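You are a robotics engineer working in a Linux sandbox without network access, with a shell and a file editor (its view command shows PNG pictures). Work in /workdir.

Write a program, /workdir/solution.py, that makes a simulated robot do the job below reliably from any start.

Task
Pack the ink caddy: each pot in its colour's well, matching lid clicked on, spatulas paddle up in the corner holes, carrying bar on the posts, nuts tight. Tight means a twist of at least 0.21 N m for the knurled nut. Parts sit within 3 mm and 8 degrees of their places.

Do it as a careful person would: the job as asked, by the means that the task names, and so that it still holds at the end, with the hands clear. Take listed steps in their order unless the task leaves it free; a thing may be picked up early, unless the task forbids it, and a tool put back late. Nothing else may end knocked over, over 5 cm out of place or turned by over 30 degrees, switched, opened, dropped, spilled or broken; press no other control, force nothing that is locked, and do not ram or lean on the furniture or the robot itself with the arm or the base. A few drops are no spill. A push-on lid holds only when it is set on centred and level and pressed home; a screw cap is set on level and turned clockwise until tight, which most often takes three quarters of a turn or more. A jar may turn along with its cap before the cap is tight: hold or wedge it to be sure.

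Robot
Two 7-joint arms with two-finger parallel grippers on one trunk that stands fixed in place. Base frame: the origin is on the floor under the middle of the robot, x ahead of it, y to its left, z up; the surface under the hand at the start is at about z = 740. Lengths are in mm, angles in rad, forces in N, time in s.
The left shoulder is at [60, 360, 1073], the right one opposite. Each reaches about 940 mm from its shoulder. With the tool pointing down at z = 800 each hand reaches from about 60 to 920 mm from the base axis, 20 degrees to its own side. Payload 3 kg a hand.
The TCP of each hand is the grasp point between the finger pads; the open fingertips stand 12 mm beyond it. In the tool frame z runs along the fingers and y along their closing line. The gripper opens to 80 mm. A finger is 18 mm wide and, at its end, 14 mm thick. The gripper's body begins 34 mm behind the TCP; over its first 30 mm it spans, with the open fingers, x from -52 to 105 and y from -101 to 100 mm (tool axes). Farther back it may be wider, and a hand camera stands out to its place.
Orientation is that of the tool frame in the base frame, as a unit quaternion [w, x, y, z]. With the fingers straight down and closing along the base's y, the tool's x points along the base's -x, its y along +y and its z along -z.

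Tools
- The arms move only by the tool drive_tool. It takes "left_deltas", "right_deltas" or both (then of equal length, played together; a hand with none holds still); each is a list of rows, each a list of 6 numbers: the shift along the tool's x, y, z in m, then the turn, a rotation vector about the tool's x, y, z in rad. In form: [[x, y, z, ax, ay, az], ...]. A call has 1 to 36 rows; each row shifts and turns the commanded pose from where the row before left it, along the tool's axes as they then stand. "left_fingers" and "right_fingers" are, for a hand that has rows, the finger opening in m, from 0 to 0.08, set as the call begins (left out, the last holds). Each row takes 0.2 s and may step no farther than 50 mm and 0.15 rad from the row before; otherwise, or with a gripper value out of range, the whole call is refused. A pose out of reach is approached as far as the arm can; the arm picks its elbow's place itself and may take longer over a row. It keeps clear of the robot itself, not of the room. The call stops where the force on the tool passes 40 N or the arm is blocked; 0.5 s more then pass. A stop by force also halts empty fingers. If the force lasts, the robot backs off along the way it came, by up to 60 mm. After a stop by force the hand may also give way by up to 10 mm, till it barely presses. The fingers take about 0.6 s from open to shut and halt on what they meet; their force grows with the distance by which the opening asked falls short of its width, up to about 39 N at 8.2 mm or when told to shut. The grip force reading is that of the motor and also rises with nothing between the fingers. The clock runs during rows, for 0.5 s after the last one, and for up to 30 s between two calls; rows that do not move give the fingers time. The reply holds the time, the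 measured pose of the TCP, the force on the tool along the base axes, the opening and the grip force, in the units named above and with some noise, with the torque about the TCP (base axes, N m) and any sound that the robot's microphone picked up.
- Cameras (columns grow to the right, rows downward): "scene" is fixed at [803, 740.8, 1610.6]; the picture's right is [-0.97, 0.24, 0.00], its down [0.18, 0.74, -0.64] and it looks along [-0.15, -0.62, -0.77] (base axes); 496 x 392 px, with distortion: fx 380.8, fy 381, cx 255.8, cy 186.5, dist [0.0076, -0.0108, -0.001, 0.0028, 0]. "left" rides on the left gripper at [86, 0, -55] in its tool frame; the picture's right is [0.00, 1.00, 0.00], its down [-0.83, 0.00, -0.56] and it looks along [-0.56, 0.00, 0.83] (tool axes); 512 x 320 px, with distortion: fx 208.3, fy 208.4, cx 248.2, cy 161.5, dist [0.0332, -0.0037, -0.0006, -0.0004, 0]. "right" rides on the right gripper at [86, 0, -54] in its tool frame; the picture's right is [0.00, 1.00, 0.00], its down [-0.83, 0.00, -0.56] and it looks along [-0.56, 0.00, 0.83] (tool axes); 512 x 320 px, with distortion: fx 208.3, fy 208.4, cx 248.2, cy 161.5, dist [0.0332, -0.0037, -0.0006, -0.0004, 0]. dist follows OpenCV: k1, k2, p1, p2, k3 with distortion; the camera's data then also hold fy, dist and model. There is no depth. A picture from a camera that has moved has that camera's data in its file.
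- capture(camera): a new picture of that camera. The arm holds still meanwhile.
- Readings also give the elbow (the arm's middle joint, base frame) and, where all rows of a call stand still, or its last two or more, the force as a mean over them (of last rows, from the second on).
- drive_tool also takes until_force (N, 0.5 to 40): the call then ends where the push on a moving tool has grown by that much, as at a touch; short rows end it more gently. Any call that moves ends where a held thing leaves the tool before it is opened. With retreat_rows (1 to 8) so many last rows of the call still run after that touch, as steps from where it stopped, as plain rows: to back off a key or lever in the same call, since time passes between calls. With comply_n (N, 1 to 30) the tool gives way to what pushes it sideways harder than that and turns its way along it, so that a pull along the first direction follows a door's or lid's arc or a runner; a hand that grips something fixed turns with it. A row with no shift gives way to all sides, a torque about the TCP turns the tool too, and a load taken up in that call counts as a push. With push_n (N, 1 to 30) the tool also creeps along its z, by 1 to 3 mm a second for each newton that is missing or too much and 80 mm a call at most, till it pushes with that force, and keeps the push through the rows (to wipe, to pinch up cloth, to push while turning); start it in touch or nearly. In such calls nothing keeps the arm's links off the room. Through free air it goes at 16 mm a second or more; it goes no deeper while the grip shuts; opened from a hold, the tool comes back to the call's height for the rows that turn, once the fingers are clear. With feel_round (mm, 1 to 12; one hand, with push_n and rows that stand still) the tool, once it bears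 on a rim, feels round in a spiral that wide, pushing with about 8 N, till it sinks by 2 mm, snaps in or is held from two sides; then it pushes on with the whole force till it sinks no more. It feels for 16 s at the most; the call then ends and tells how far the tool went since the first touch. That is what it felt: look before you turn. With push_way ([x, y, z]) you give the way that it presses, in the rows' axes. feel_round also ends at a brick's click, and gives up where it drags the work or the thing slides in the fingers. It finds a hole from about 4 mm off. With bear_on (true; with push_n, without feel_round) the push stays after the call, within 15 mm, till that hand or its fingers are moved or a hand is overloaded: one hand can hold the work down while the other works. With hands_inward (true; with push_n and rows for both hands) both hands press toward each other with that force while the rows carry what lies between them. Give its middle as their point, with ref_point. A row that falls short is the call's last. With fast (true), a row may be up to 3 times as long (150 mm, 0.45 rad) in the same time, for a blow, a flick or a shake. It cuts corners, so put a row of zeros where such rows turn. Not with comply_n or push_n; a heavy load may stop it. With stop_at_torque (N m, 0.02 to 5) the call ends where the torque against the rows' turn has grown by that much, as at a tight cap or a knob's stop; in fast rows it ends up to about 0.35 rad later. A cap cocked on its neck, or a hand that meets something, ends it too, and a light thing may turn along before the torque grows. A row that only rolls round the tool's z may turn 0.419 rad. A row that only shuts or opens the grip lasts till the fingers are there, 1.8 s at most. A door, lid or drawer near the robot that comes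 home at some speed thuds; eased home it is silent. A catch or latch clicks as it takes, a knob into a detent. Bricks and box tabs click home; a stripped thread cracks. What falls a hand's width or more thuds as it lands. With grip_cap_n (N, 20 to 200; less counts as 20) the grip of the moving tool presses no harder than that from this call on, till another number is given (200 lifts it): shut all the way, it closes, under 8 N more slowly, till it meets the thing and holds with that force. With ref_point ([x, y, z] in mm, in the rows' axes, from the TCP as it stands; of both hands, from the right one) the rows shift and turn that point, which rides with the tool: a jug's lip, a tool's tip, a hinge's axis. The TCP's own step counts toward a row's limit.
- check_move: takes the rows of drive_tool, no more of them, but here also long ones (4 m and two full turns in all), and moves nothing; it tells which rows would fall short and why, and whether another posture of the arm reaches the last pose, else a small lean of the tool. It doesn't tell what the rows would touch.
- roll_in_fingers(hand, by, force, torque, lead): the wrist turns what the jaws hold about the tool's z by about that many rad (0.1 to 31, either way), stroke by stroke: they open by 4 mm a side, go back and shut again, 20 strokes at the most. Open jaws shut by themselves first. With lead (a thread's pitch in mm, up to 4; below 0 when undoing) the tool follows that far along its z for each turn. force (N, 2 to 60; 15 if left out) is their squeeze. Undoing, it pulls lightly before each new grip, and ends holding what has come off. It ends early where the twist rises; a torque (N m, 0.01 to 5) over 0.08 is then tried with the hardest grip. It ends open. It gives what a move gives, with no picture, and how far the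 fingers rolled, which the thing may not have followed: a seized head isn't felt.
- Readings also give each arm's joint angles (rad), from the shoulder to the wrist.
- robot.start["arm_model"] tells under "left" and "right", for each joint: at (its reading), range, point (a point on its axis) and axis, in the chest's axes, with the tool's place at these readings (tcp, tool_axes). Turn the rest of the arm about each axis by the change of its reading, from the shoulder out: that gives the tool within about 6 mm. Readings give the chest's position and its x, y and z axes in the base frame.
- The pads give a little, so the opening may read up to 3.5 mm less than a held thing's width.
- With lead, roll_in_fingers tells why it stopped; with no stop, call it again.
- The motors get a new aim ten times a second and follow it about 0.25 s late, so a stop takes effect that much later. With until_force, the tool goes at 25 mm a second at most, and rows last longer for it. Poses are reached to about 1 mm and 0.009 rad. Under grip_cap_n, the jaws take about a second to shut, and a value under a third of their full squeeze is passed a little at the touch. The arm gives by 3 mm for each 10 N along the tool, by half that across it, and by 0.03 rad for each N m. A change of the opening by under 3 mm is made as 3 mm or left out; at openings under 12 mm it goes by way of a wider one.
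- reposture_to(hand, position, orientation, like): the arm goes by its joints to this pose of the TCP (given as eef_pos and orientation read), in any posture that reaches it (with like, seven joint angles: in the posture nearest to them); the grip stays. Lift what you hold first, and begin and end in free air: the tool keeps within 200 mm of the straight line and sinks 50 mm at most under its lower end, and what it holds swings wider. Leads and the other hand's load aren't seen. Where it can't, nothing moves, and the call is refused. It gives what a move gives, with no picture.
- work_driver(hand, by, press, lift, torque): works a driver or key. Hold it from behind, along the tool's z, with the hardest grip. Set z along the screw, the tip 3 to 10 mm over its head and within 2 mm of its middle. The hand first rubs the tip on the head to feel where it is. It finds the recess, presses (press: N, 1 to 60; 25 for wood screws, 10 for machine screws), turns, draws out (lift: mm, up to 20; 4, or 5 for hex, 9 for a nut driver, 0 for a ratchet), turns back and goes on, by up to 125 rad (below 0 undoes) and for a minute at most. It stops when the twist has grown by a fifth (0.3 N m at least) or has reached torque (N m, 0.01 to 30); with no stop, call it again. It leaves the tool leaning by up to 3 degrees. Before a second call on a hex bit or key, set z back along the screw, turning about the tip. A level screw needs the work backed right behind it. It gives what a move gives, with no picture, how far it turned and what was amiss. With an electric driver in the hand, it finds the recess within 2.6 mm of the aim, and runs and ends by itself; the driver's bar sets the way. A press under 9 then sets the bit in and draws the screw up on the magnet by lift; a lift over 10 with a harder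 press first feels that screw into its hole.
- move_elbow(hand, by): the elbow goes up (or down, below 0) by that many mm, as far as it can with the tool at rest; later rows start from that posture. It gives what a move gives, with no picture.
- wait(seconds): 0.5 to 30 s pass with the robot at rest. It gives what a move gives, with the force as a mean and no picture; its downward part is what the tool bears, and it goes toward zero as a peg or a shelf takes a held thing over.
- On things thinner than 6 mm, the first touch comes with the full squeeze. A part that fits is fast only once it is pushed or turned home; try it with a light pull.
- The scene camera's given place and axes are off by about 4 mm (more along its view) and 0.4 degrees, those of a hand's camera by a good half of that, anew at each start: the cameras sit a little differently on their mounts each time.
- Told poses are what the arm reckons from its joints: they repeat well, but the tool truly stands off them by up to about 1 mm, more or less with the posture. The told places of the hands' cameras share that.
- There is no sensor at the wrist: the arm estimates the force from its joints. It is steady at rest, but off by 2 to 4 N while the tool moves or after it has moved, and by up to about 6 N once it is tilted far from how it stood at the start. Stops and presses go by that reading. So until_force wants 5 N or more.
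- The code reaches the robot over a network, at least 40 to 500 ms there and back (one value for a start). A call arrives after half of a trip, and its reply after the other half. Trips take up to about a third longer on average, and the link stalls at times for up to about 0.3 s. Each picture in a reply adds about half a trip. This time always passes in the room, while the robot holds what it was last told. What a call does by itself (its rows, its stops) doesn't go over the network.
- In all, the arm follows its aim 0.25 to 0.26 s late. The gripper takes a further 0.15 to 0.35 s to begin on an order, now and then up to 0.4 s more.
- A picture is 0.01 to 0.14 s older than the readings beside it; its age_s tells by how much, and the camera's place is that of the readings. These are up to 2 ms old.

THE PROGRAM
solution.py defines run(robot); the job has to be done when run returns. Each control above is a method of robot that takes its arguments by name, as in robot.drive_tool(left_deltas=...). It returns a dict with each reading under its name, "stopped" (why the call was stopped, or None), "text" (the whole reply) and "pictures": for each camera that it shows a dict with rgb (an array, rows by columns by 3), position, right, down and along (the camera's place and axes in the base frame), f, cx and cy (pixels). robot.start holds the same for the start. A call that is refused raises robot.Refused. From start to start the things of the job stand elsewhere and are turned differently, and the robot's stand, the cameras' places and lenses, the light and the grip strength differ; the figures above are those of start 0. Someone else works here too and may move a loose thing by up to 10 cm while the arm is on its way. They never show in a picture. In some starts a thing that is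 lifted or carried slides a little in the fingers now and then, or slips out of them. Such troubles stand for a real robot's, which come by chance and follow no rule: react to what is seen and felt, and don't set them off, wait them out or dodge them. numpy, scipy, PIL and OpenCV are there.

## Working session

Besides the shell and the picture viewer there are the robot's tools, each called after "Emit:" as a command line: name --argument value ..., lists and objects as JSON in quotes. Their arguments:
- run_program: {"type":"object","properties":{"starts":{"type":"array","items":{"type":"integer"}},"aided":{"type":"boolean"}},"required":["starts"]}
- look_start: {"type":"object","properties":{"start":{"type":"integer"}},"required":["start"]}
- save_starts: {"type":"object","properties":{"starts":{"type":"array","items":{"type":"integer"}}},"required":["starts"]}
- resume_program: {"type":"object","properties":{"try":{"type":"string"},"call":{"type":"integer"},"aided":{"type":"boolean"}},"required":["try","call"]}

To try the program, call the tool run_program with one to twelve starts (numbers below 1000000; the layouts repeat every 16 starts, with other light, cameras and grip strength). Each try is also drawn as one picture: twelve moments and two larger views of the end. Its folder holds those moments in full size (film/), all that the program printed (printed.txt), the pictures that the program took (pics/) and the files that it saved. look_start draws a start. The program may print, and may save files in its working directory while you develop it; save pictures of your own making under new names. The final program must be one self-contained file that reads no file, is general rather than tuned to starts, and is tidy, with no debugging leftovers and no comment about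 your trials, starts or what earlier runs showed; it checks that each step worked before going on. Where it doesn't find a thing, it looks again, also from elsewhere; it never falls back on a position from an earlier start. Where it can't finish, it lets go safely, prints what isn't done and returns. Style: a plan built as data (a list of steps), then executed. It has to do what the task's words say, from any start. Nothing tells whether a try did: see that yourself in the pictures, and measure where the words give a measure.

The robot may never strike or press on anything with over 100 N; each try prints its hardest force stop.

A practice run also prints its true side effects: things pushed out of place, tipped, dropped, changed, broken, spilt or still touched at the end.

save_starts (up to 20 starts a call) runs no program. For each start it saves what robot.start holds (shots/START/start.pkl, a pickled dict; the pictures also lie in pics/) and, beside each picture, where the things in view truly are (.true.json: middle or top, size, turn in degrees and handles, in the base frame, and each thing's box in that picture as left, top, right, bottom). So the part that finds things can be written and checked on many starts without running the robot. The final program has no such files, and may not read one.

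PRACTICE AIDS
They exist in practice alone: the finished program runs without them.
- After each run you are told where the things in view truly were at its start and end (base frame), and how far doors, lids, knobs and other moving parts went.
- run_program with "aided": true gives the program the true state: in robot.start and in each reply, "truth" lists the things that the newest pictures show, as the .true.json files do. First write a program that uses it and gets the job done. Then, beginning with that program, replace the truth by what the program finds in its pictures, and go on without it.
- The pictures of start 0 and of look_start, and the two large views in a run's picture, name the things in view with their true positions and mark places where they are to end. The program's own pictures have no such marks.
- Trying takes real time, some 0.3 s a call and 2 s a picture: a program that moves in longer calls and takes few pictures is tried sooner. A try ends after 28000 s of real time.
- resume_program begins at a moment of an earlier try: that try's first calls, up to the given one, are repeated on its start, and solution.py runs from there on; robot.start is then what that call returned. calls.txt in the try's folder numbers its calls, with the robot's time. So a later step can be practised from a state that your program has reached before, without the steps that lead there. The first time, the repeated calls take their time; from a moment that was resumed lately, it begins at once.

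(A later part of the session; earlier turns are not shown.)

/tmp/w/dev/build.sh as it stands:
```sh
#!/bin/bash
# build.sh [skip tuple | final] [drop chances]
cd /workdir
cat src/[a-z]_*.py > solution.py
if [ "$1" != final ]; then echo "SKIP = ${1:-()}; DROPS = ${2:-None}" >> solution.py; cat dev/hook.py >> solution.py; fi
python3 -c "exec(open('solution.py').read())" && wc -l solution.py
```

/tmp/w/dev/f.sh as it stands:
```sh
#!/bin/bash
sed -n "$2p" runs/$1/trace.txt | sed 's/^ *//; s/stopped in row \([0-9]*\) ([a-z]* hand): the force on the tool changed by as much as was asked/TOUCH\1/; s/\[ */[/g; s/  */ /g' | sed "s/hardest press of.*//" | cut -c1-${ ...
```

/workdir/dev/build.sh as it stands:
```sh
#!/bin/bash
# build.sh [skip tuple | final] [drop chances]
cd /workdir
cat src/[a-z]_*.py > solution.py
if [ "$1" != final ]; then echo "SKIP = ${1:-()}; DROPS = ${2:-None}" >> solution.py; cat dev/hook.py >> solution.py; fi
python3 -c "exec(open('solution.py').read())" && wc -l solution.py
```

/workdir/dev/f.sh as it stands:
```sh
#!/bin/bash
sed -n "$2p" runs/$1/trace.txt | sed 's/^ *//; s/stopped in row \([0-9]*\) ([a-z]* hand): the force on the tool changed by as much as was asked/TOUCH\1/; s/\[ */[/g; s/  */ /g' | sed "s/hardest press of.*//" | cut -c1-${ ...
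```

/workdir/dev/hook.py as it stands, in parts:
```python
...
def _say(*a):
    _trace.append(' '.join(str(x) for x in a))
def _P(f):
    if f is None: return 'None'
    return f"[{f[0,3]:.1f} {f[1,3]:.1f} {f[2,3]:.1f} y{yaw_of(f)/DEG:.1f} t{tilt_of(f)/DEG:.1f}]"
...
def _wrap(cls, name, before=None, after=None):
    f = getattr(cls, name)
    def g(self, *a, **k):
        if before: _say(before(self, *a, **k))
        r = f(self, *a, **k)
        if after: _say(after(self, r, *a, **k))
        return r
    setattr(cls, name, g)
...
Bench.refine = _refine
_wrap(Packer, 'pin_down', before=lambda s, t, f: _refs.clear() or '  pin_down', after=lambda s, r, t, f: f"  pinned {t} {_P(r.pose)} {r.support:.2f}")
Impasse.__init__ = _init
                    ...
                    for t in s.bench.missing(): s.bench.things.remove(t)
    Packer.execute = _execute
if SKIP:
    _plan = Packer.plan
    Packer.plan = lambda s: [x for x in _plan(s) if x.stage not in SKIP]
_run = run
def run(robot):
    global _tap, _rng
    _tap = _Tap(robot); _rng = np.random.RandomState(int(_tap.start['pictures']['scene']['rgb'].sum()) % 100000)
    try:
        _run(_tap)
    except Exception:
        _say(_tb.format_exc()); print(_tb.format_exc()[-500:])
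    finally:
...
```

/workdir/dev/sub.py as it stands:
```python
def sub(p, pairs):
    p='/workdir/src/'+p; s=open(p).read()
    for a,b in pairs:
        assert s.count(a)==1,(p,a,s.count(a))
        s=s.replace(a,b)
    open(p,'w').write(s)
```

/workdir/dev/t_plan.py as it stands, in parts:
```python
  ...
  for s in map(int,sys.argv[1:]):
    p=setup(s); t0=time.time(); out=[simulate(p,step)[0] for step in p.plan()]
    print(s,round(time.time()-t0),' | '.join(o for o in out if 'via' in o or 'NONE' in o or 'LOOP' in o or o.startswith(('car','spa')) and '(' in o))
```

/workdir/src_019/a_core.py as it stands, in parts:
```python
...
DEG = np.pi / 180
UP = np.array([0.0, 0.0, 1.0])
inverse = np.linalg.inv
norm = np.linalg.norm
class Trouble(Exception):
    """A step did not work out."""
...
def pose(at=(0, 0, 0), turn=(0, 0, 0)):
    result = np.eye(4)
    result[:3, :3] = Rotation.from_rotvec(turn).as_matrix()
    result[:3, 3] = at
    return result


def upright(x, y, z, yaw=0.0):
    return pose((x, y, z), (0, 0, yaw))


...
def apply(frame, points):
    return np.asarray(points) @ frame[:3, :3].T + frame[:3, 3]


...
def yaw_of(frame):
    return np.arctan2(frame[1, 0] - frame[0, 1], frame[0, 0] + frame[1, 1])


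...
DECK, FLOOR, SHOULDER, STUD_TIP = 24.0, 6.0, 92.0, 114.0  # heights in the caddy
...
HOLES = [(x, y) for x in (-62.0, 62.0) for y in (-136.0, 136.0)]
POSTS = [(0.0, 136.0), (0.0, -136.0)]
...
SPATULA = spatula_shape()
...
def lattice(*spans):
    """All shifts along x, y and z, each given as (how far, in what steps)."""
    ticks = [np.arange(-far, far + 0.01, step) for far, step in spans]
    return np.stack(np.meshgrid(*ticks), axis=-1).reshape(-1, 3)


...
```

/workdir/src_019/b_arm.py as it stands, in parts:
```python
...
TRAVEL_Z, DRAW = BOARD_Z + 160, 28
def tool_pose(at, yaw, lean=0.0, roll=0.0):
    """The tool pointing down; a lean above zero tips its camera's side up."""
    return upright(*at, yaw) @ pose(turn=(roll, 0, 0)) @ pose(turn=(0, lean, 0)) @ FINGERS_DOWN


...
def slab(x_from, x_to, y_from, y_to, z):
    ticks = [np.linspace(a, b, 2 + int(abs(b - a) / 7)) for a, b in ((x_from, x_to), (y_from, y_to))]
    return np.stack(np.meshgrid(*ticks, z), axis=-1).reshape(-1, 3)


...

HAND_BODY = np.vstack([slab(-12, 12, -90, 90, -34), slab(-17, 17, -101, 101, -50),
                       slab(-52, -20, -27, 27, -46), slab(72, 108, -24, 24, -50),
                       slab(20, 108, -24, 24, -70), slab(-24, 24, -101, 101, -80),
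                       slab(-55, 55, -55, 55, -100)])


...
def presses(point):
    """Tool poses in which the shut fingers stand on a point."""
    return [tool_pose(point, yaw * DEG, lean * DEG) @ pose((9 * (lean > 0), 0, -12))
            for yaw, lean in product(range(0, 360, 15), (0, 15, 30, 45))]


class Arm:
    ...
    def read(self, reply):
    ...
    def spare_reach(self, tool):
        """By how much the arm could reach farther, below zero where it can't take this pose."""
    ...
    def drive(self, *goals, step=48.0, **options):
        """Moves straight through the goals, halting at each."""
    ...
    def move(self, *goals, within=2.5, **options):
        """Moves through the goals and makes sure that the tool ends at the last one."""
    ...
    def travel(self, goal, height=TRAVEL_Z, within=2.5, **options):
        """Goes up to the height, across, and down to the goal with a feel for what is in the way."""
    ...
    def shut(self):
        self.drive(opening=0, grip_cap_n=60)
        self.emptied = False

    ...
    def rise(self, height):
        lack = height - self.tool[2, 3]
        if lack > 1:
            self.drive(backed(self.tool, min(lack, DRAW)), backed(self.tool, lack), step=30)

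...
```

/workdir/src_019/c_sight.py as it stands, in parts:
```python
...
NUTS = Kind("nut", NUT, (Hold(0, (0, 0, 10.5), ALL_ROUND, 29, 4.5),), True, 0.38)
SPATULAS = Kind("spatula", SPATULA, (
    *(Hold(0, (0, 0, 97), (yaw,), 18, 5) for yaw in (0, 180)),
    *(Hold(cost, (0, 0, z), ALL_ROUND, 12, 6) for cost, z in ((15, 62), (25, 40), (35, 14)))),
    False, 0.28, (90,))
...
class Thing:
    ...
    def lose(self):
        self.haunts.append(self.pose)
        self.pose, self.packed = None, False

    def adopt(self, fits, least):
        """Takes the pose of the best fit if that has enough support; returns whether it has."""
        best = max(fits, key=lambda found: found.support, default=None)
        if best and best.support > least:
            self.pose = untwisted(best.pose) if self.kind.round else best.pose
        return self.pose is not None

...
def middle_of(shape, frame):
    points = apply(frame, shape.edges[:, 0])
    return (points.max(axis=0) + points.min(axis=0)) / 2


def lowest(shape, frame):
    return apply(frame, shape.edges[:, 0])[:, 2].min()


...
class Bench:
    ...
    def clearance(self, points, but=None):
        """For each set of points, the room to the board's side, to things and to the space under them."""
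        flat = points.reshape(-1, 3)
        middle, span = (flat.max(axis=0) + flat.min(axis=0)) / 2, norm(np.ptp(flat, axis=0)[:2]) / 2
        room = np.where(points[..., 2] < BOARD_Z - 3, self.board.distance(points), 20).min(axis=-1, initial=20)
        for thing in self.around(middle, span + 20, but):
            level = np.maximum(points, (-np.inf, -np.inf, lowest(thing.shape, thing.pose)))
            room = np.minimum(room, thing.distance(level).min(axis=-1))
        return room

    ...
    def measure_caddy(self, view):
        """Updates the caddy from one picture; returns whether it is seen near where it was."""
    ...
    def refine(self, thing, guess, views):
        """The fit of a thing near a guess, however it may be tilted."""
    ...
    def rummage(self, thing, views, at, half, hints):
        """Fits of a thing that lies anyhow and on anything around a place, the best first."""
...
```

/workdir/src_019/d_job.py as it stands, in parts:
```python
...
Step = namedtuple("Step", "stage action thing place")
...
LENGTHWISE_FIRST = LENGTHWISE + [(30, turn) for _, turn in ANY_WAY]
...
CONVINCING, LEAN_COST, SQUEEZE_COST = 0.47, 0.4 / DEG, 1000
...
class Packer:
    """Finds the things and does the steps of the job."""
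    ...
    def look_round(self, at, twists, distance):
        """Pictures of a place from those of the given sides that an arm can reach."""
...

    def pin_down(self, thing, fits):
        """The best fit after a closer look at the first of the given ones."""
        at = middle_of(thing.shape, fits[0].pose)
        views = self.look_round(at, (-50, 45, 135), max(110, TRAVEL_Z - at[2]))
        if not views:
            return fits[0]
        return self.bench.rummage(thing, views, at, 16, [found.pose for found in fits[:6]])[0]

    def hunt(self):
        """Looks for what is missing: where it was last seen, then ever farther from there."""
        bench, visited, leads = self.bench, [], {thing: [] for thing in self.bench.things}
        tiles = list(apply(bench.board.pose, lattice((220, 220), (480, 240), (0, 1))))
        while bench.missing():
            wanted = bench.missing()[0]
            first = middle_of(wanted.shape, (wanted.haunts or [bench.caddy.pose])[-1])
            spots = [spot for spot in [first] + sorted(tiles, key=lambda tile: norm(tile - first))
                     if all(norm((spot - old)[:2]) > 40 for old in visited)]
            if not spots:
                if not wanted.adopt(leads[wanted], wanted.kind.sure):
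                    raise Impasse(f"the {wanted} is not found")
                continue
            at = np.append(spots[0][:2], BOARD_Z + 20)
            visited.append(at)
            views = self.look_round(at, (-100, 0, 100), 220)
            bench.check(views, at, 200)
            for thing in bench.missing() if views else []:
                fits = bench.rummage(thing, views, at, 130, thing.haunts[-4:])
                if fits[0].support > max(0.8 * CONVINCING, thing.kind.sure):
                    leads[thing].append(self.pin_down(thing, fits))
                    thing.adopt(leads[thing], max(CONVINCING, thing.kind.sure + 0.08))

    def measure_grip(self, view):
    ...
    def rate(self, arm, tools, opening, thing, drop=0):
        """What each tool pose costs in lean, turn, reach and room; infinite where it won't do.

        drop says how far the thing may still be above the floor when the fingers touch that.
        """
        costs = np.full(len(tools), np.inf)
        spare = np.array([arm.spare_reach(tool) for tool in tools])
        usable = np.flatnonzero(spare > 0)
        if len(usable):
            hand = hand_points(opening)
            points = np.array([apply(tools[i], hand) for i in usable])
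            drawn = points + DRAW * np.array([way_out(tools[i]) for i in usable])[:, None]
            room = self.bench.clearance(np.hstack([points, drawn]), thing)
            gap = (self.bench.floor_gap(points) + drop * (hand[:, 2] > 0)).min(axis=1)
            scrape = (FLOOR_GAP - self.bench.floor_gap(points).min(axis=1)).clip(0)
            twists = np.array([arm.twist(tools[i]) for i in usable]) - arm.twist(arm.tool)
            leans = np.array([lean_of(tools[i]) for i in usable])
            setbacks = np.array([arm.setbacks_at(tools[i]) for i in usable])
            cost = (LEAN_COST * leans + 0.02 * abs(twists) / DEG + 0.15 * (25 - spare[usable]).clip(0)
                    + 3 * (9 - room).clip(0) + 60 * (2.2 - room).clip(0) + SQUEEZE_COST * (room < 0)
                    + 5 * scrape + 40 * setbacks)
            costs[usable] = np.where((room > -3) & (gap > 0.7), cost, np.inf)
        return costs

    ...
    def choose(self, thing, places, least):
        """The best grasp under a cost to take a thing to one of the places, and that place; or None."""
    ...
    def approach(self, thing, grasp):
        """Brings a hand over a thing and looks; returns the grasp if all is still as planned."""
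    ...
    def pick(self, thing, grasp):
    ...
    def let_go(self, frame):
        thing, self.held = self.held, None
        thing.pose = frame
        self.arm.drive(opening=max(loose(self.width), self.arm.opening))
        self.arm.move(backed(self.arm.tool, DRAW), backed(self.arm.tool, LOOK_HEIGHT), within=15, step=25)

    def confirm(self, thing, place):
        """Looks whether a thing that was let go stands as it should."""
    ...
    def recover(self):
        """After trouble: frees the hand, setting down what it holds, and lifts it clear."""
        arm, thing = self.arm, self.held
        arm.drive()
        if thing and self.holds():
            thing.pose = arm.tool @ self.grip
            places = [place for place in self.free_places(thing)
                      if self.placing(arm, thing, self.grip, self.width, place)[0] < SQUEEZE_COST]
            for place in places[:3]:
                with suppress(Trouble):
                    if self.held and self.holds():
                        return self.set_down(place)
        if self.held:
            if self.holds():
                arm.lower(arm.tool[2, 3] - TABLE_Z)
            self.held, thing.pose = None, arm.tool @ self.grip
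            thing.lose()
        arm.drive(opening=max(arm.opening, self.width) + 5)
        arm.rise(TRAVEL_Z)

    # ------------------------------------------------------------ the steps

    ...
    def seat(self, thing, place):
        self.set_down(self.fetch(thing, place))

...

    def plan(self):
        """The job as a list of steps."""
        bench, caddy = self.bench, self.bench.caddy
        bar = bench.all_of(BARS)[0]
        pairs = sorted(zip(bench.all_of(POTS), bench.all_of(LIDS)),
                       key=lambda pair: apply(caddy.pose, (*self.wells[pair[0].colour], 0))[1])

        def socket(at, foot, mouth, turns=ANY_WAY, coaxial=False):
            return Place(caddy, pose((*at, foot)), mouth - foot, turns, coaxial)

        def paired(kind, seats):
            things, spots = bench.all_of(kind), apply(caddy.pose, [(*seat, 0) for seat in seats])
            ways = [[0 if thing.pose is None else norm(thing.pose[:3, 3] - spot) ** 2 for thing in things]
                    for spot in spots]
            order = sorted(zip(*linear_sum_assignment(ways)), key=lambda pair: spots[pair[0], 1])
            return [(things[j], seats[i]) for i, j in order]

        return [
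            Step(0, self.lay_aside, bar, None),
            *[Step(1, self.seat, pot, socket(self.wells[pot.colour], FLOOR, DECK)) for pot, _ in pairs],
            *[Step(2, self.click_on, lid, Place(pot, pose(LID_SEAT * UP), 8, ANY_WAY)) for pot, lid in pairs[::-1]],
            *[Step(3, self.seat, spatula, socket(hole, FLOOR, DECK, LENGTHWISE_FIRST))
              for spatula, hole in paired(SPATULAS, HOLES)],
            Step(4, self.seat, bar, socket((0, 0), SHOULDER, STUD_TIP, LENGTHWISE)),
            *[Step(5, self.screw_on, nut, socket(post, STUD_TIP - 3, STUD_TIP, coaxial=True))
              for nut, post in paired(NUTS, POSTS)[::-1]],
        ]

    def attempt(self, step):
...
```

```bash
cd /workdir && dev/f.sh 019_start164 518,562 190 | grep -v "^#.*capture"; echo; dev/f.sh 019_start162 375,406 170 | grep -v "^#.*capture"
```

```text
#293 t651 l n1 [795.8 36.9 816.0 y-60.5 t5.2] F[-1.6, -0.6, -1.0] o63.4 fingers=0.063 
#294 t653 l n7 [795.9 37.3 880.0 y-60.5 t5.2] F[-0.9, 0.2, -1.5] o63.4 
caddy True [751.3 109.3 751.9 y-0.0 t0.0] s0.69 n187
measure blue lid [795.6 36.8 800.2 y0.0 t0.0] d[-0.5 0.7 0. ] s0.65 n67
confirmed
#296 t655 l n1 [795.9 37.2 880.1 y-60.5 t5.2] F[-0.9, 0.3, -1.5] o0.0 n=60 fingers=0 
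#297 t660 l n17 [801.4 38.6 912.3 y-164.7 t15.1] F[0.2, -1.0, -0.4] o0.0 
#298 t664 l n9 [800.7 38.1 833.2 y-165.2 t15.2] F[-0.3, 0.2, -0.8] o0.0 force=12 
#299 t668 l n19 [802.4 38.9 826.3 y-165.2 t15.2] F[1.4, 0.9, 1.3] o0.0 force=30 heard: snap TOUCH16
#300 t669 l n4 [801.5 38.6 875.5 y-165.0 t14.7] F[0.0, 0.0, -1.9] o0.0 
== seat spatula [742.7 -291.0 751.9 y0.6 t0.1]
hunt []
hunted []
#301 t676 l n29 [400.4 561.3 1049.9 y29.9 t0.2] F[-0.4, -1.1, 1.0] o0.0 
#302 t680 r n11 [741.4 -291.5 919.6 y0.5 t8.1] F[-0.7, 1.0, 1.3] o39.1 fingers=0.039 
measure spatula [742.7 -290.9 751.8 y-3.4 t0.1] d[0.1 0.1 -0.1] s0.68 n96
measure spatula [668.0 -290.5 751.7 y-0.2 t0.0] d[0.6 0.2 -0.1] s0.73 n93
pick spatula right cost 8.3 (0, 0, 97) (0, -8, 0) [742.6 -290.7 853.8 y-3.4 t8.1]
#304 t681 r n1 [741.9 -290.5 903.5 y-3.2 t8.2] F[-0.3, 0.0, -0.7] o27.1 fingers=0.027 
#305 t685 r n15 [741.2 -290.7 853.5 y-3.2 t7.7] F[1.0, 0.7, 0.0] o27.1 force=7 
#306 t687 r n1 [741.6 -290.1 853.3 y-3.2 t7.7] F[0.8, -0.1, 2.3] o18.3 n=60 fingers=0 
set_down [62.0 -136.0 6.0 y0.0 t0.0]
#307 t689 r n3 [740.3 -290.2 885.2 y-3.2 t7.7] F[0.2, 1.2, -2.6] o18.1 
#308 t692 r n12 [814.1 -26.4 893.4 y-0.3 t8.1] F[0.2, 0.5, -0.4] o18.1 
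#309 t693 r n1 [811.7 -27.3 889.3 y0.2 t7.6] F[0.3, 0.5, -0.5] o18.1 force=12 
grip spatula d[-0.1 0.1 0. ] r[0.1 -0.2 -0.2] foot[12.8 0.2 101. ] s 0.67 0.71 0.66 0.55 71
caddy True [753.7 109.4 751.9 y-0.2 t0.0] s0.78 n192
!! TROUBLE the spatula has shifted too far in the fingers
recover
#311 t694 r n1 [811.8 -27.0 888.4 y0.2 t7.6] F[0.1, 0.3, -0.5] o18.1 
set_down [742.6 -291.1 752.0 y1.4 t0.0]
#312 t696 r n1 [811.7 -27.1 892.1 y0.2 t7.6] F[0.6, 0.6, -0.5] o18.1 
#313 t697 r n3 [768.7 -80.7 892.6 y-3.8 t7.1] F[1.1, 0.7, -0.1] o18.1 
#314 t699 r n3 [784.1 -146.7 869.8 y-8.3 t7.3] F[0.3, 0.4, 0.8] o22.1 fingers=0.022 
!! INDUCED DROP
!! TROUBLE the right arm was stopped: the held thing left the tool
!! LOST spatula [785.1 -147.0 767.3 y-8.3 t0.2]
#315 t700 r n1 [783.5 -147.5 869.1 y-8.4 t7.2] F[0.8, 0.4, 0.7] o27.1 fingers=0.0271 
#316 t701 r n3 [783.7 -147.4 912.9 y-8.4 t7.2] F[-0.3, 0.8, -0.7] o27.1 
#317 t705 r n14 [399.9 -561.4 1050.0 y-29.7 t0.4] F[1.6, 0.7, -1.4] o27.1 
#318 t708 l n13 [736.8 114.6 974.8 y-19.8 t1.2] F[-3.0, 0.6, -1.4] o80.0 fingers=0.08 

#207 t403 r n19 [720.3 137.2 826.3 y-150.4 t15.0] F[1.1, -0.2, 1.5] o0.0 force=30 heard: snap TOUCH15
#208 t405 r n4 [720.0 136.3 876.7 y-150.1 t15.0] F[0.1, -0.5, -2.1] o0.0 
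== click_on red lid [630.6 -254.2 751.5 y0.0 t0.0]
hunt []
hunted []
#209 t414 r n35 [398.2 -557.3 1050.7 y-30.3 t0.3] F[0.7, -0.1, -1.5] o0.0 
#210 t418 l n19 [630.8 -254.9 911.1 y-49.9 t16.0] F[-0.7, -0.2, 2.5] o75.1 fingers=0.075 
#211 t422 l n9 [630.8 -255.0 834.3 y-49.9 t16.1] F[-1.3, 0.9, 3.6] o75.1 force=12 
measure red lid [632.1 -252.8 751.4 y0.0 t0.0] d[1.5 1.4 -0.1] s0.66 n67
measure blue lid [650.4 -170.5 751.4 y0.0 t0.0] d[1.1 1.7 -0.1] s0.72 n48
measure black lid [722.7 -253.3 751.3 y0.0 t0.0] d[1.7 1. -0. ] s0.76 n69
pick red lid left cost 14.7 (0, 0, 6.5) (310, -16, 0) [632.1 -252.8 768.5 y-50.0 t16.0]
#213 t423 l n1 [632.0 -251.9 817.7 y-49.9 t15.8] F[-0.6, -0.6, 3.1] o63.0 fingers=0.063 
#214 t427 l n15 [632.1 -253.4 779.1 y-50.3 t16.0] F[0.2, 0.4, 4.3] o63.0 force=7 TOUCH14
!! TROUBLE the hand met something above the red lid
recover
#215 t427 l n1 [632.1 -253.4 779.1 y-50.3 t16.0] F[0.0, 0.4, 4.3] o63.0 
#216 t429 l n1 [632.1 -253.4 779.1 y-50.3 t16.0] F[0.2, 0.6, 4.0] o68.0 fingers=0.068 
#217 t431 l n7 [632.3 -253.1 911.1 y-50.3 t16.0] F[-0.2, 0.4, 2.8] o68.0 
#218 t433 l n9 [719.4 71.5 975.8 y-23.5 t3.6] F[-0.6, -0.2, 2.4] o79.9 fingers=0.08 
caddy True [751.9 61.3 751.4 y-0.3 t0.0] s0.64 n579
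== click_on red lid [632.1 -252.8 751.4 y0.0 t0.0]
hunt []
hunted []
#220 t437 l n9 [631.2 -252.7 911.2 y-30.0 t15.5] F[0.0, -0.5, 2.5] o75.1 fingers=0.075 
#221 t440 l n9 [632.1 -253.7 833.9 y-29.9 t16.2] F[-0.2, -0.3, 4.5] o75.1 force=12 
measure red lid [624.0 -260.4 751.3 y0.0 t0.0] d[-8.1 -7.6 -0. ] s0.16 n68
!! LOST red lid [632.1 -252.8 751.4 y0.0 t0.0]
hunt ['red lid']
```

```bash
cd /workdir && dev/f.sh 019_start158 190,285 150 | grep -v "^#.*capture\|^caddy\|^measure [^y]" | tail -62; echo; dev/f.sh 019_start165 160,176 170 | grep -v "^#.*capture"
```

```text
#107 t241 l n1 [543.5 185.5 783.5 y-6.6 t42.5] F[2.6, 0.4, -1.4] o47.0 n=60 fingers=0 
set_down [44.0 0.0 6.0 y0.0 t0.0]
#108 t243 l n1 [543.3 185.8 800.3 y-6.6 t42.5] F[0.2, -1.0, -1.2] o47.0 
#109 t247 l n20 [746.2 167.0 833.8 y70.0 t52.2] F[-3.2, 1.8, -1.2] o47.0 
#110 t248 l n1 [747.0 166.9 827.9 y70.4 t52.2] F[-3.2, 0.2, -3.3] o47.0 force=12 
grip yellow pot d[-0.1 -0.1 -0.4] r[0. 0.1 -0.2] foot[-26.6 -0.2 30.9] s 0.62 0.66 0.68 0.60 50
#112 t250 l n1 [747.2 167.5 828.0 y70.0 t51.7] F[-2.3, 1.2, -3.1] o47.0 
#113 t252 l n14 [748.1 167.0 816.4 y70.2 t50.8] F[-4.0, -2.5, -1.8] o47.0 force=7 TOUCH7
grip yellow pot d[0.1 -0. -0.1] r[0. 0. -0.1] foot[-26.5 -0.2 30.8] s 0.61 0.70 0.66 0.66 53
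#115 t253 l n1 [747.5 168.4 827.8 y70.0 t51.8] F[-3.4, 1.6, -3.8] o47.0 
grip yellow pot d[0.1 -0. -0.1] r[0. 0. -0.] foot[-26.4 -0.2 30.7] s 0.67 0.71 0.70 0.71 53
#117 t255 l n1 [748.0 166.7 828.6 y70.0 t51.8] F[-0.2, 2.9, -3.3] o47.0 
#118 t257 l n14 [748.1 166.3 815.7 y70.1 t51.0] F[-0.5, -1.4, -0.7] o47.0 force=7 TOUCH7
grip yellow pot d[0.1 -0. -0. ] r[-0. 0. -0.] foot[-26.3 -0.1 30.7] s 0.67 0.69 0.69 0.63 52
#120 t258 l n1 [747.3 167.9 827.6 y69.7 t51.9] F[-4.4, 1.7, -4.1] o47.0 
grip yellow pot d[0. 0. -0.1] r[-0. 0. 0.] foot[-26.2 -0.1 30.7] s 0.70 0.71 0.65 0.68 51
#122 t260 l n1 [748.9 170.2 827.9 y70.2 t51.9] F[-3.5, 0.5, -2.6] o47.0 
#123 t262 l n14 [748.2 169.4 818.5 y70.3 t51.2] F[-1.1, -2.0, -1.2] o47.0 force=7 TOUCH7
grip yellow pot d[0.1 -0.1 -0. ] r[0. 0. -0.1] foot[-26.2 -0.1 30.6] s 0.67 0.68 0.68 0.62 52
#125 t264 l n1 [748.9 170.5 828.4 y70.1 t52.1] F[-2.5, 0.6, -1.7] o47.0 
grip yellow pot d[0.1 -0. -0. ] r[0. 0. -0.1] foot[-26.1 -0.1 30.6] s 0.69 0.68 0.69 0.66 51
#127 t265 l n1 [746.5 167.0 827.8 y69.9 t52.0] F[-3.5, 1.1, -3.8] o47.0 
#128 t267 l n14 [746.0 165.6 818.1 y69.7 t51.6] F[-1.6, -1.3, -2.8] o47.0 force=7 TOUCH6
grip yellow pot d[0. -0. -0.1] r[0. 0. -0.1] foot[-26.1 -0.1 30.5] s 0.68 0.67 0.65 0.68 53
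#130 t268 l n1 [745.6 166.7 827.1 y69.8 t51.8] F[-3.5, -0.3, -3.1] o47.0 
grip yellow pot d[0.1 -0. -0. ] r[0. 0. -0.1] foot[-26. -0.1 30.5] s 0.67 0.65 0.67 0.65 52
#132 t270 l n1 [748.8 172.9 827.5 y70.1 t51.9] F[-3.9, 0.8, -3.8] o47.0 
grip yellow pot d[0. -0. 0.] r[-0. -0. -0.] foot[-25.9 -0.1 30.5] s 0.69 0.67 0.65 0.67 51
#134 t271 l n1 [747.4 172.7 827.5 y69.8 t51.8] F[-1.9, -0.1, -2.3] o47.0 
#135 t273 l n14 [749.0 172.5 821.4 y70.1 t51.1] F[-1.6, -0.7, -0.4] o47.0 force=7 TOUCH5
grip yellow pot d[0. 0. -0.] r[-0. 0. -0.] foot[-25.9 -0.1 30.5] s 0.68 0.68 0.66 0.69 53
#137 t275 l n1 [748.2 172.9 827.1 y69.6 t52.1] F[-4.3, 2.2, -3.6] o47.0 
grip yellow pot d[0. 0. -0.] r[-0. 0. -0.] foot[-25.9 -0.1 30.4] s 0.69 0.69 0.67 0.67 52
#139 t276 l n1 [745.7 165.3 827.5 y69.9 t51.5] F[-2.7, 1.8, -3.0] o47.0 
grip yellow pot d[0. -0. -0.] r[-0. 0. -0.] foot[-25.8 -0.1 30.4] s 0.68 0.63 0.68 0.66 51
#141 t278 l n1 [745.7 165.2 827.3 y69.8 t52.0] F[-1.6, 0.1, -2.7] o47.0 
#142 t280 l n14 [745.3 164.9 816.0 y69.7 t51.5] F[-2.3, -2.9, -2.1] o47.0 force=7 TOUCH7
grip yellow pot d[0. -0. -0.] r[-0. 0. -0.] foot[-25.8 -0.1 30.4] s 0.69 0.69 0.65 0.67 52
#144 t281 l n1 [745.3 166.1 827.7 y69.5 t52.2] F[-3.6, 1.5, -3.9] o47.0 
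grip yellow pot d[0. 0. 0.] r[-0. -0. 0.] foot[-25.8 -0.1 30.4] s 0.69 0.69 0.66 0.67 51
#146 t283 l n1 [745.6 170.2 827.2 y69.5 t51.7] F[-2.2, -0.6, -2.6] o47.0 
#147 t285 l n14 [746.1 169.2 819.2 y69.6 t51.0] F[-2.4, -0.4, -3.7] o47.0 force=7 TOUCH6
grip yellow pot d[-0. -0. -0.] r[-0. 0. -0.] foot[-25.8 -0.1 30.4] s 0.66 0.66 0.64 0.65 53
#149 t286 l n1 [745.0 170.3 827.5 y69.8 t51.7] F[-2.4, 3.6, -3.4] o47.0 
grip yellow pot d[-0. 0. 0.] r[-0. -0. -0.] foot[-25.8 -0.1 30.4] s 0.65 0.64 0.61 0.67 53
#151 t288 l n1 [748.2 168.9 826.6 y70.0 t52.1] F[-6.7, 3.0, -3.8] o47.0 
#152 t290 l n14 [748.5 168.2 817.2 y70.0 t51.4] F[-1.5, -2.6, -3.0] o47.0 force=7 TOUCH6
grip yellow pot d[0. -0. 0.] r[-0. -0. -0.] foot[-25.8 -0.1 30.4] s 0.67 0.66 0.65 0.65 52
#154 t291 l n1 [748.0 168.4 826.0 y69.7 t51.8] F[-3.6, 1.9, -4.2] o47.0 
!! TROUBLE the yellow pot does not go into its place
recover
#155 t292 l n1 [747.7 169.0 826.2 y69.8 t51.8] F[-1.6, 1.2, -4.6] o47.0 
set_down [466.4 114.0 740.0 y0.0 t0.0]
#156 t294 l n3 [748.1 169.4 863.5 y69.8 t51.8] F[-1.2, -0.4, -3.5] o47.0 
#157 t298 l n12 [470.7 121.5 805.4 y59.4 t52.1] F[-3.2, 1.2, -3.1] o47.0 
#158 t299 l n3 [471.1 121.6 791.5 y59.6 t52.0] F[-4.3, 0.2, -3.5] o47.0 force=12 
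grip yellow pot d[-0. 0. -0.1] r[-0. 0. 0.] foot[-25.8 -0.1 30.4] s 0.64 0.71 0.69 0.71 54
#160 t300 l n1 [471.1 121.6 790.2 y59.7 t52.1] F[-5.2, -0.9, -3.8] o47.0 
#161 t302 l n8 [471.6 122.3 780.2 y59.3 t51.8] F[-2.7, 1.5, -0.1] o47.0 force=7 TOUCH6
inserted d[0.7 0.5 1.3]
#162 t304 l n1 [471.7 122.3 780.2 y59.3 t51.8] F[-2.9, 1.6, -0.5] o57.0 fingers=0.057 
#163 t306 l n7 [471.0 121.7 844.7 y59.4 t51.7] F[-4.5, 1.4, -3.6] o57.0 

confirmed
== seat blue pot [621.0 419.9 752.3 y0.0 t0.0]
hunt []
hunted []
#87 t200 l n16 [619.6 420.0 911.9 y10.2 t0.2] F[-0.2, 0.1, 0.0] o69.1 fingers=0.069 
#88 t203 l n7 [620.3 419.9 858.7 y10.1 t0.1] F[0.5, -0.2, -0.2] o69.1 force=12 
measure blue pot [621.9 419.8 752.1 y0.0 t0.0] d[0.9 -0.1 -0.2] s0.67 n144
measure red pot [713.3 439.1 752.3 y0.0 t0.0] d[-0. 0. -0.] s0.60 n144
measure black pot [622.0 334.4 752.1 y0.0 t0.0] d[0.1 -0.9 -0.2] s0.62 n147
pick blue pot left cost 0.9 (0, 0, 41) (10, 0, 0) [621.9 419.8 793.1 y10.0 t0.0]
#90 t205 l n1 [621.5 421.0 843.5 y10.1 t0.3] F[0.3, 1.2, -0.8] o57.0 fingers=0.057 
#91 t209 l n15 [622.0 419.2 793.0 y10.0 t0.2] F[-1.1, 0.8, -0.2] o57.0 force=7 
#92 t210 l n1 [621.8 419.3 792.7 y10.0 t0.2] F[-1.1, 0.6, -0.3] o0.0 n=60 fingers=0 
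!! LOST blue pot [621.9 419.8 752.1 y0.0 t0.0]
!! TROUBLE the fingers missed the blue pot
recover
```

```bash
cd /workdir && cat > /tmp/e1.py <<'E'
exec(open('/workdir/dev/sub.py').read())
sub('b_arm.py',[
('''HAND_BODY = np.vstack([slab(-12, 12, -90, 90, -34), slab(-17, 17, -101, 101, -50),
                       slab(-52, -20, -27, 27, -46), slab(72, 108, -24, 24, -50),
                       slab(20, 108, -24, 24, -70), slab(-24, 24, -101, 101, -80),
                       slab(-55, 55, -55, 55, -100)])
''','''def girdle(half_x, half_y, z):
    points = slab(-half_x, half_x, -half_y, half_y, z)
    return points[(np.abs(points[:, :2]) == (half_x, half_y)).any(axis=1)]


HAND_BODY = np.vstack([
    slab(-12, 12, -90, 90, -34), slab(-52, -20, -27, 27, -46), slab(72, 108, -24, 24, -50),
    slab(20, 108, -24, 24, -70), girdle(15, 99, -41), girdle(18, 101, -52), girdle(22, 101, -65),
    girdle(26, 101, -78), girdle(31, 101, -92), girdle(36, 101, -106), girdle(36, 80, -120),
    girdle(52, 27, -62), girdle(52, 40, -80), girdle(55, 55, -100), girdle(55, 55, -135)])
''')])
sub('c_sight.py',[
("level = np.maximum(points, (-np.inf, -np.inf, lowest(thing.shape, thing.pose)))",
 "level = np.maximum(points, (-np.inf, -np.inf, lowest(thing.shape, thing.pose) + 5))")])
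sub('d_job.py',[
('''                fits = bench.rummage(thing, views, at, 130, thing.haunts[-4:])
                if fits[0].support > max(0.8 * CONVINCING, thing.kind.sure):
                    leads[thing].append(self.pin_down(thing, fits))
                    thing.adopt(leads[thing], max(CONVINCING, thing.kind.sure + 0.08))
''','''                leads[thing] += self.follow_up(thing, bench.rummage(thing, views, at, 130, thing.haunts[-4:]))
'''),
('''    def pin_down(self, thing, fits):
        """The best fit after a closer look at the first of the given ones."""
        at = middle_of(thing.shape, fits[0].pose)
        views = self.look_round(at, (-50, 45, 135), max(110, TRAVEL_Z - at[2]))
        if not views:
            return fits[0]
        return self.bench.rummage(thing, views, at, 16, [found.pose for found in fits[:6]])[0]
''','''    def follow_up(self, thing, fits):
        """Looks closely at the best two places that rough fits suggest; returns the fits from that."""
        leads, convincing = [], max(CONVINCING, thing.kind.sure + 0.08)
        while fits and fits[0].support > 0.72 * convincing and len(leads) < 2 and thing.pose is None:
            at, hints = middle_of(thing.shape, fits[0].pose), [found.pose for found in fits[:6]]
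            views = self.look_round(at, (-50, 45, 135), max(110, TRAVEL_Z - at[2]))
            leads.append((self.bench.rummage(thing, views, at, 16, hints) if views else fits)[0])
            thing.adopt(leads, convincing)
            fits = [found for found in fits if norm(middle_of(thing.shape, found.pose) - at) > 25]
        return leads
'''),
("usable = np.flatnonzero(spare > 0)","usable = np.flatnonzero(spare > (0 if thing is self.held else 6))"),
('''        arm.drive(opening=max(arm.opening, self.width) + 5)
        arm.rise(TRAVEL_Z)
''','''        arm.drive(opening=max(arm.opening, self.width) + 5)
        arm.rise(TRAVEL_Z)
        arm.emptied = False
'''),
('''    def plan(self):
''','''    def straighten(self, spatula, place):
        """Stands a spatula upright again if it has come to lean in its hole."""
        bench = self.bench
        if not spatula.packed:
            self.seat(spatula, place)
        for _ in range(3):
            views = self.look_round(middle_of(SPATULA, spatula.pose), (0, 90), 125)
            if not any([bench.measure_caddy(view) for view in views]):
                raise Trouble("the caddy is not where it was")
            goal = upright(*(place.on.pose @ place.frame)[:3, 3], yaw_of(spatula.pose))
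            leans = [goal @ pose(turn=turn * DEG) for turn in lattice((4, 4), (4, 4), (0, 1))]
            found = max((bench.refine(spatula, lean, views) for lean in leans), key=lambda found: found.support)
            if found.support < SPATULAS.sure:
                spatula.lose()
                raise Trouble("a spatula is no longer in its hole")
            if norm(apply(found.pose, 58 * UP) - apply(goal, 58 * UP)) < 2.3:
                return
            spatula.pose = found.pose
            choice = self.choose(spatula, [place], SQUEEZE_COST)
            grasp = choice and self.approach(spatula, choice[0])
            if not grasp:
                break
            self.pick(spatula, grasp)
            self.arm.move(goal @ inverse(self.grip), step=2)
            self.let_go(goal)
            self.confirm(spatula, place)
        raise Trouble("a spatula leans in its hole")

    def plan(self):
'''),
('''        return [
            Step(0,''','''        spatulas = [(spatula, socket(hole, FLOOR, DECK, LENGTHWISE_FIRST)) for spatula, hole in paired(SPATULAS, HOLES)]
        return [
            Step(0,'''),
('''            *[Step(3, self.seat, spatula, socket(hole, FLOOR, DECK, LENGTHWISE_FIRST))
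              for spatula, hole in paired(SPATULAS, HOLES)],
''','''            *[Step(3, self.seat, *spatula) for spatula in spatulas],
'''),
('''              for nut, post in paired(NUTS, POSTS)[::-1]],
''','''              for nut, post in paired(NUTS, POSTS)[::-1]],
            *[Step(6, self.straighten, *spatula) for spatula in spatulas],
'''),
])
E
python3 /tmp/e1.py && python3 - <<'E'
import re
s=open('/workdir/dev/hook.py').read()
s=s.replace("""_wrap(Packer, 'pin_down', before=lambda s, t, f: _refs.clear() or '  pin_down', after=lambda s, r, t, f: f"  pinned {t} {_P(r.pose)} {r.support:.2f}")""",
"""_wrap(Packer, 'follow_up', before=lambda s, t, f: _refs.clear() or '  follow_up', after=lambda s, r, t, f: f"  pinned {t} " + ' '.join(f"{_P(x.pose)} {x.support:.2f}" for x in r))
_wrap(Packer, 'straighten', before=lambda s, t, p: _refs.clear() or f"== straighten {_P(t.pose)}", after=lambda s, r, t, p: "  straight " + (lambda f: f"s{f.support:.2f} n{f.count} d{apply(f.pose, 58 * UP) - apply(p.on.pose @ p.frame, 58 * UP)}")(max(_refs[-9:], key=lambda f: f.support)))""")
open('/workdir/dev/hook.py','w').write(s)
E
dev/build.sh "()" && python3 -c "
exec(open('/workdir/dev/lab.py').read()); print(len(HAND_BODY))"
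```

```text
1933 solution.py
1093
```

```bash
cd /workdir && (timeout 570 python3 dev/t_plan.py 0 1 2 3 4 5 6 7 > /tmp/q1.txt 2>&1 & timeout 570 python3 dev/t_plan.py 8 9 10 11 12 13 14 15 > /tmp/q2.txt 2>&1; wait; cat /tmp/q1.txt /tmp/q2.txt | cut -c1-250)
```

```text
0 41 carc l38(-62(-8, 17) y-91 l19 z776>y-90 l9 z759) via[425. 110. 743.]t14 | spas r14(97(16, 0) y180 l16 z854>y180 l16 z860) | nutn l11(10.5(0, 0) y0 l24 z758>y0 l0 z755) via[516. 155. 740.]t0 l0 | spas r18(97(16, 0) y180 l16 z860>y180 l16 z860)
1 50 carc l13(-62(0, 9) y-90 l9 z774>y-90 l2 z756) via[375. 110. 741.]t7 | nutn l63(10.5(64, 0) y-2 l28 z763>y-0 l34 z758) via[471. 155. 744.]t30 l0
2 40 carc l71(-140(-24, 17) y-94 l29 z777>y-91 l24 z760) via[425.  60. 743.]t14 | spas r8(97(-8, 0) y0 l8 z854>y0 l8 z860) | nutn l11(10.5(0, 0) y0 l24 z758>y0 l0 z755) via[516. 105. 740.]t0 l0 | spas r8(97(-8, 0) y0 l8 z860>y0 l8 z860)
3 54 carc l7 via[326. 110. 740.]t0 | nutn l63(10.5(64, 0) y-2 l28 z763>y-0 l34 z758) via[421. 155. 744.]t30 l0
4 38 carc l38(-62(-8, 17) y-91 l19 z776>y-90 l9 z759) via[425. 110. 743.]t14 | spas r14(97(16, 0) y180 l16 z854>y180 l16 z860) | nutn l11(10.5(0, 0) y0 l24 z758>y0 l0 z755) via[516. 155. 740.]t0 l0 | spas r18(97(16, 0) y180 l16 z860>y180 l16 z860)
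5 52 carc l7 via[326. 110. 740.]t0 | nutn l63(10.5(64, 0) y-2 l28 z763>y-0 l34 z758) via[421. 155. 744.]t30 l0
6 40 carc r4 via[326.  10. 740.]t0 | nutn l11(10.5(0, 0) y0 l24 z758>y0 l0 z755) via[416.  55. 740.]t0 l0
7 68 carc r5 via[326.  10. 740.]t0 | nutn l63(10.5(-44, 0) y171 l49 z766>y-100 l28 z756) via[417.  58. 742.]t16 l0
8 42 carc l7 via[326.  60. 740.]t0 | nutn l11(10.5(0, 0) y0 l24 z758>y0 l0 z755) via[416. 105. 740.]t0 l0
9 59 carc l19(-62(0, 14) y-90 l14 z774>y-90 l0 z757) via[375.  10. 743.]t14 | nutn l63(10.5(-44, 0) y171 l49 z766>y-100 l28 z756) via[467.  58. 742.]t16 l0
10 35 carc l27(-62(-8, 14) y-91 l16 z774>y-90 l8 z757) via[425. 160. 743.]t14 | yell r7 via[ 681. -110.  752.]t0 l11 | spas r25(97(24, 0) y0 l24 z854>y180 l24 z860) | nutn l11(10.5(0, 0) y0 l24 z758>y0 l0 z755) via[516. 205. 740.]t0 l0 | spas l17(97(
11 52 carc l13(-62(0, 9) y-90 l9 z774>y-90 l2 z756) via[375. 110. 741.]t7 | nutn l63(10.5(64, 0) y-2 l28 z763>y-0 l34 z758) via[471. 155. 744.]t30 l0
12 38 carc l7 via[326. 110. 740.]t0 | nutn l11(10.5(0, 0) y0 l24 z758>y0 l0 z755) via[416. 155. 740.]t0 l0
13 56 carc l14(-62(0, 9) y-90 l9 z774>y-90 l2 z756) via[375.  60. 741.]t7 | nutn l62(10.5(-56, 0) y177 l35 z763>y180 l26 z758) via[471. 105. 744.]t30 l0
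14 37 carc l9 via[376. 160. 740.]t0 | spas r7(97(-8, 0) y0 l8 z854>y0 l8 z860) | nutn l11(10.5(0, 0) y0 l24 z758>y0 l0 z755) via[466. 205. 740.]t0 l0
15 62 carc l7 via[326.  60. 740.]t0 | nutn l64(10.5(-60, 0) y177 l31 z763>y-100 l30 z758) via[417. 110. 744.]t30 l0
```

```bash
cd /workdir && python3 - <<'E'
exec(open('/workdir/dev/sub.py').read())
sub('d_job.py',[("usable = np.flatnonzero(spare > (0 if thing is self.held else 6))","usable = np.flatnonzero(spare > (-5 if thing is self.held else 0))")])
E
sed -i 's/for step in p.plan()\]/for step in p.plan() if step.stage<6]/' dev/t_plan.py
(timeout 570 python3 dev/t_plan.py 0 1 2 3 4 5 6 7 > /tmp/q1.txt 2>&1 & timeout 570 python3 dev/t_plan.py 8 9 10 11 12 13 14 15 > /tmp/q2.txt 2>&1; wait; diff <(cat /tmp/p1.txt /tmp/p2.txt | cut -d' ' -f1,3-) <(cat /tmp/q1.txt /tmp/q2.txt | cut -d' ' -f1,3-) | cut -c1-200); grep -n "^ *6[0-9][0-9]\b" runs/019_start166/calls.txt | tail -3; tail -3 runs/019_start166/calls.txt
```

```text
3c3
< 2 carc l53(-78(-16, 17) y-92 l23 z777>y-90 l16 z760) via[425.  60. 743.]t14 | spas r8(97(-8, 0) y0 l8 z854>y0 l8 z860) | nutn l11(10.5(0, 0) y0 l24 z758>y0 l0 z755) via[516. 105. 740.]t0 l0
---
> 2 carc l63(-78(0, 20) y-90 l20 z775>y-90 l0 z759) via[424.  60. 744.]t20 | spas r8(97(-8, 0) y0 l8 z854>y0 l8 z860) | nutn l11(10.5(0, 0) y0 l24 z758>y0 l0 z755) via[516. 105. 740.]t0 l0
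650:650 1710.4 s drive_tool
651:651 1710.5 s capture
652:652 1712.0 s drive_tool
650 1710.4 s drive_tool
651 1710.5 s capture
652 1712.0 s drive_tool
```

```bash
cd /workdir && python3 - <<'E'
s=open('dev/hook.py').read()
s=s.replace("""    Packer.execute = _execute
""","""    Packer.execute = _execute
    _st = Packer.straighten; _nudged = set()
    def _st2(s, t, p):
        if t.packed and id(t) not in _nudged and not _nudged.add(id(t)) and _rng.rand() < .4:
            s.look_round(middle_of(SPATULA, t.pose), (45,), 125); a = s.arm; out = np.sign(p.frame[0, 3]); at = t.pose[:3, 3] + 114 * UP
            reach = 2 + 7 * abs(np.sin(yaw_of(t.pose)))
            start, end = (tool_pose(at + (out * x, 0, 0), 0) for x in (24, reach))
            if a.spare_reach(start) > 0:
                _say('!! NUDGE'); a.shut(); a.travel(start); a.drive(end, step=2); a.drive(start, step=5); a.rise(TRAVEL_Z)
        return _st(s, t, p)
    Packer.straighten = _st2
""")
open('dev/hook.py','w').write(s)
E
cp -r src src_020; dev/build.sh "()" "{'pot':.2,'lid':.25,'spatula':.45,'carrying bar':.4,'nut':.5}" && python3 dev/smoke.py 019_start162 60 600
```

```text
1943 solution.py
real 52 cpu 53 troubles 5
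804.1 y-2.8 t101.8] d[ 0.2 -0.1  0.1] s0.48 n124
  measure yellow pot [603.5 226.0 752.0 y0.0 t0.0] d[ 0.  -0.1 -0. ] s0.60 n130
  measure nut [545.3 29.0 739.7 y0.0 t0.0] d[-0. -0. -0.] s0.71 n71
  measure nut [534.7 137.3 739.8 y0.0 t0.0] d[-0. -0. -0.] s0.71 n69
  pick carrying bar left cost 4.9 (-62, 0, 5.5) (270, 0, -90) [625.4 143.7 815.9 y-87.5 t12.8]
  set_down [411.8 149.5 740.0 y-0.1 t0.0]
  grip carrying bar d[ 0. -0.  0.] r[ 0.  0. -0.] foot[-62.7   5.5   8. ] s 0.17 0.19 0.18 0.11 18
  grip carrying bar d[ 0. -0.  0.] r[ 0.  0. -0.] foot[-62.7   5.5   8. ] s 0.10 0.28 0.21 0.20 55
```

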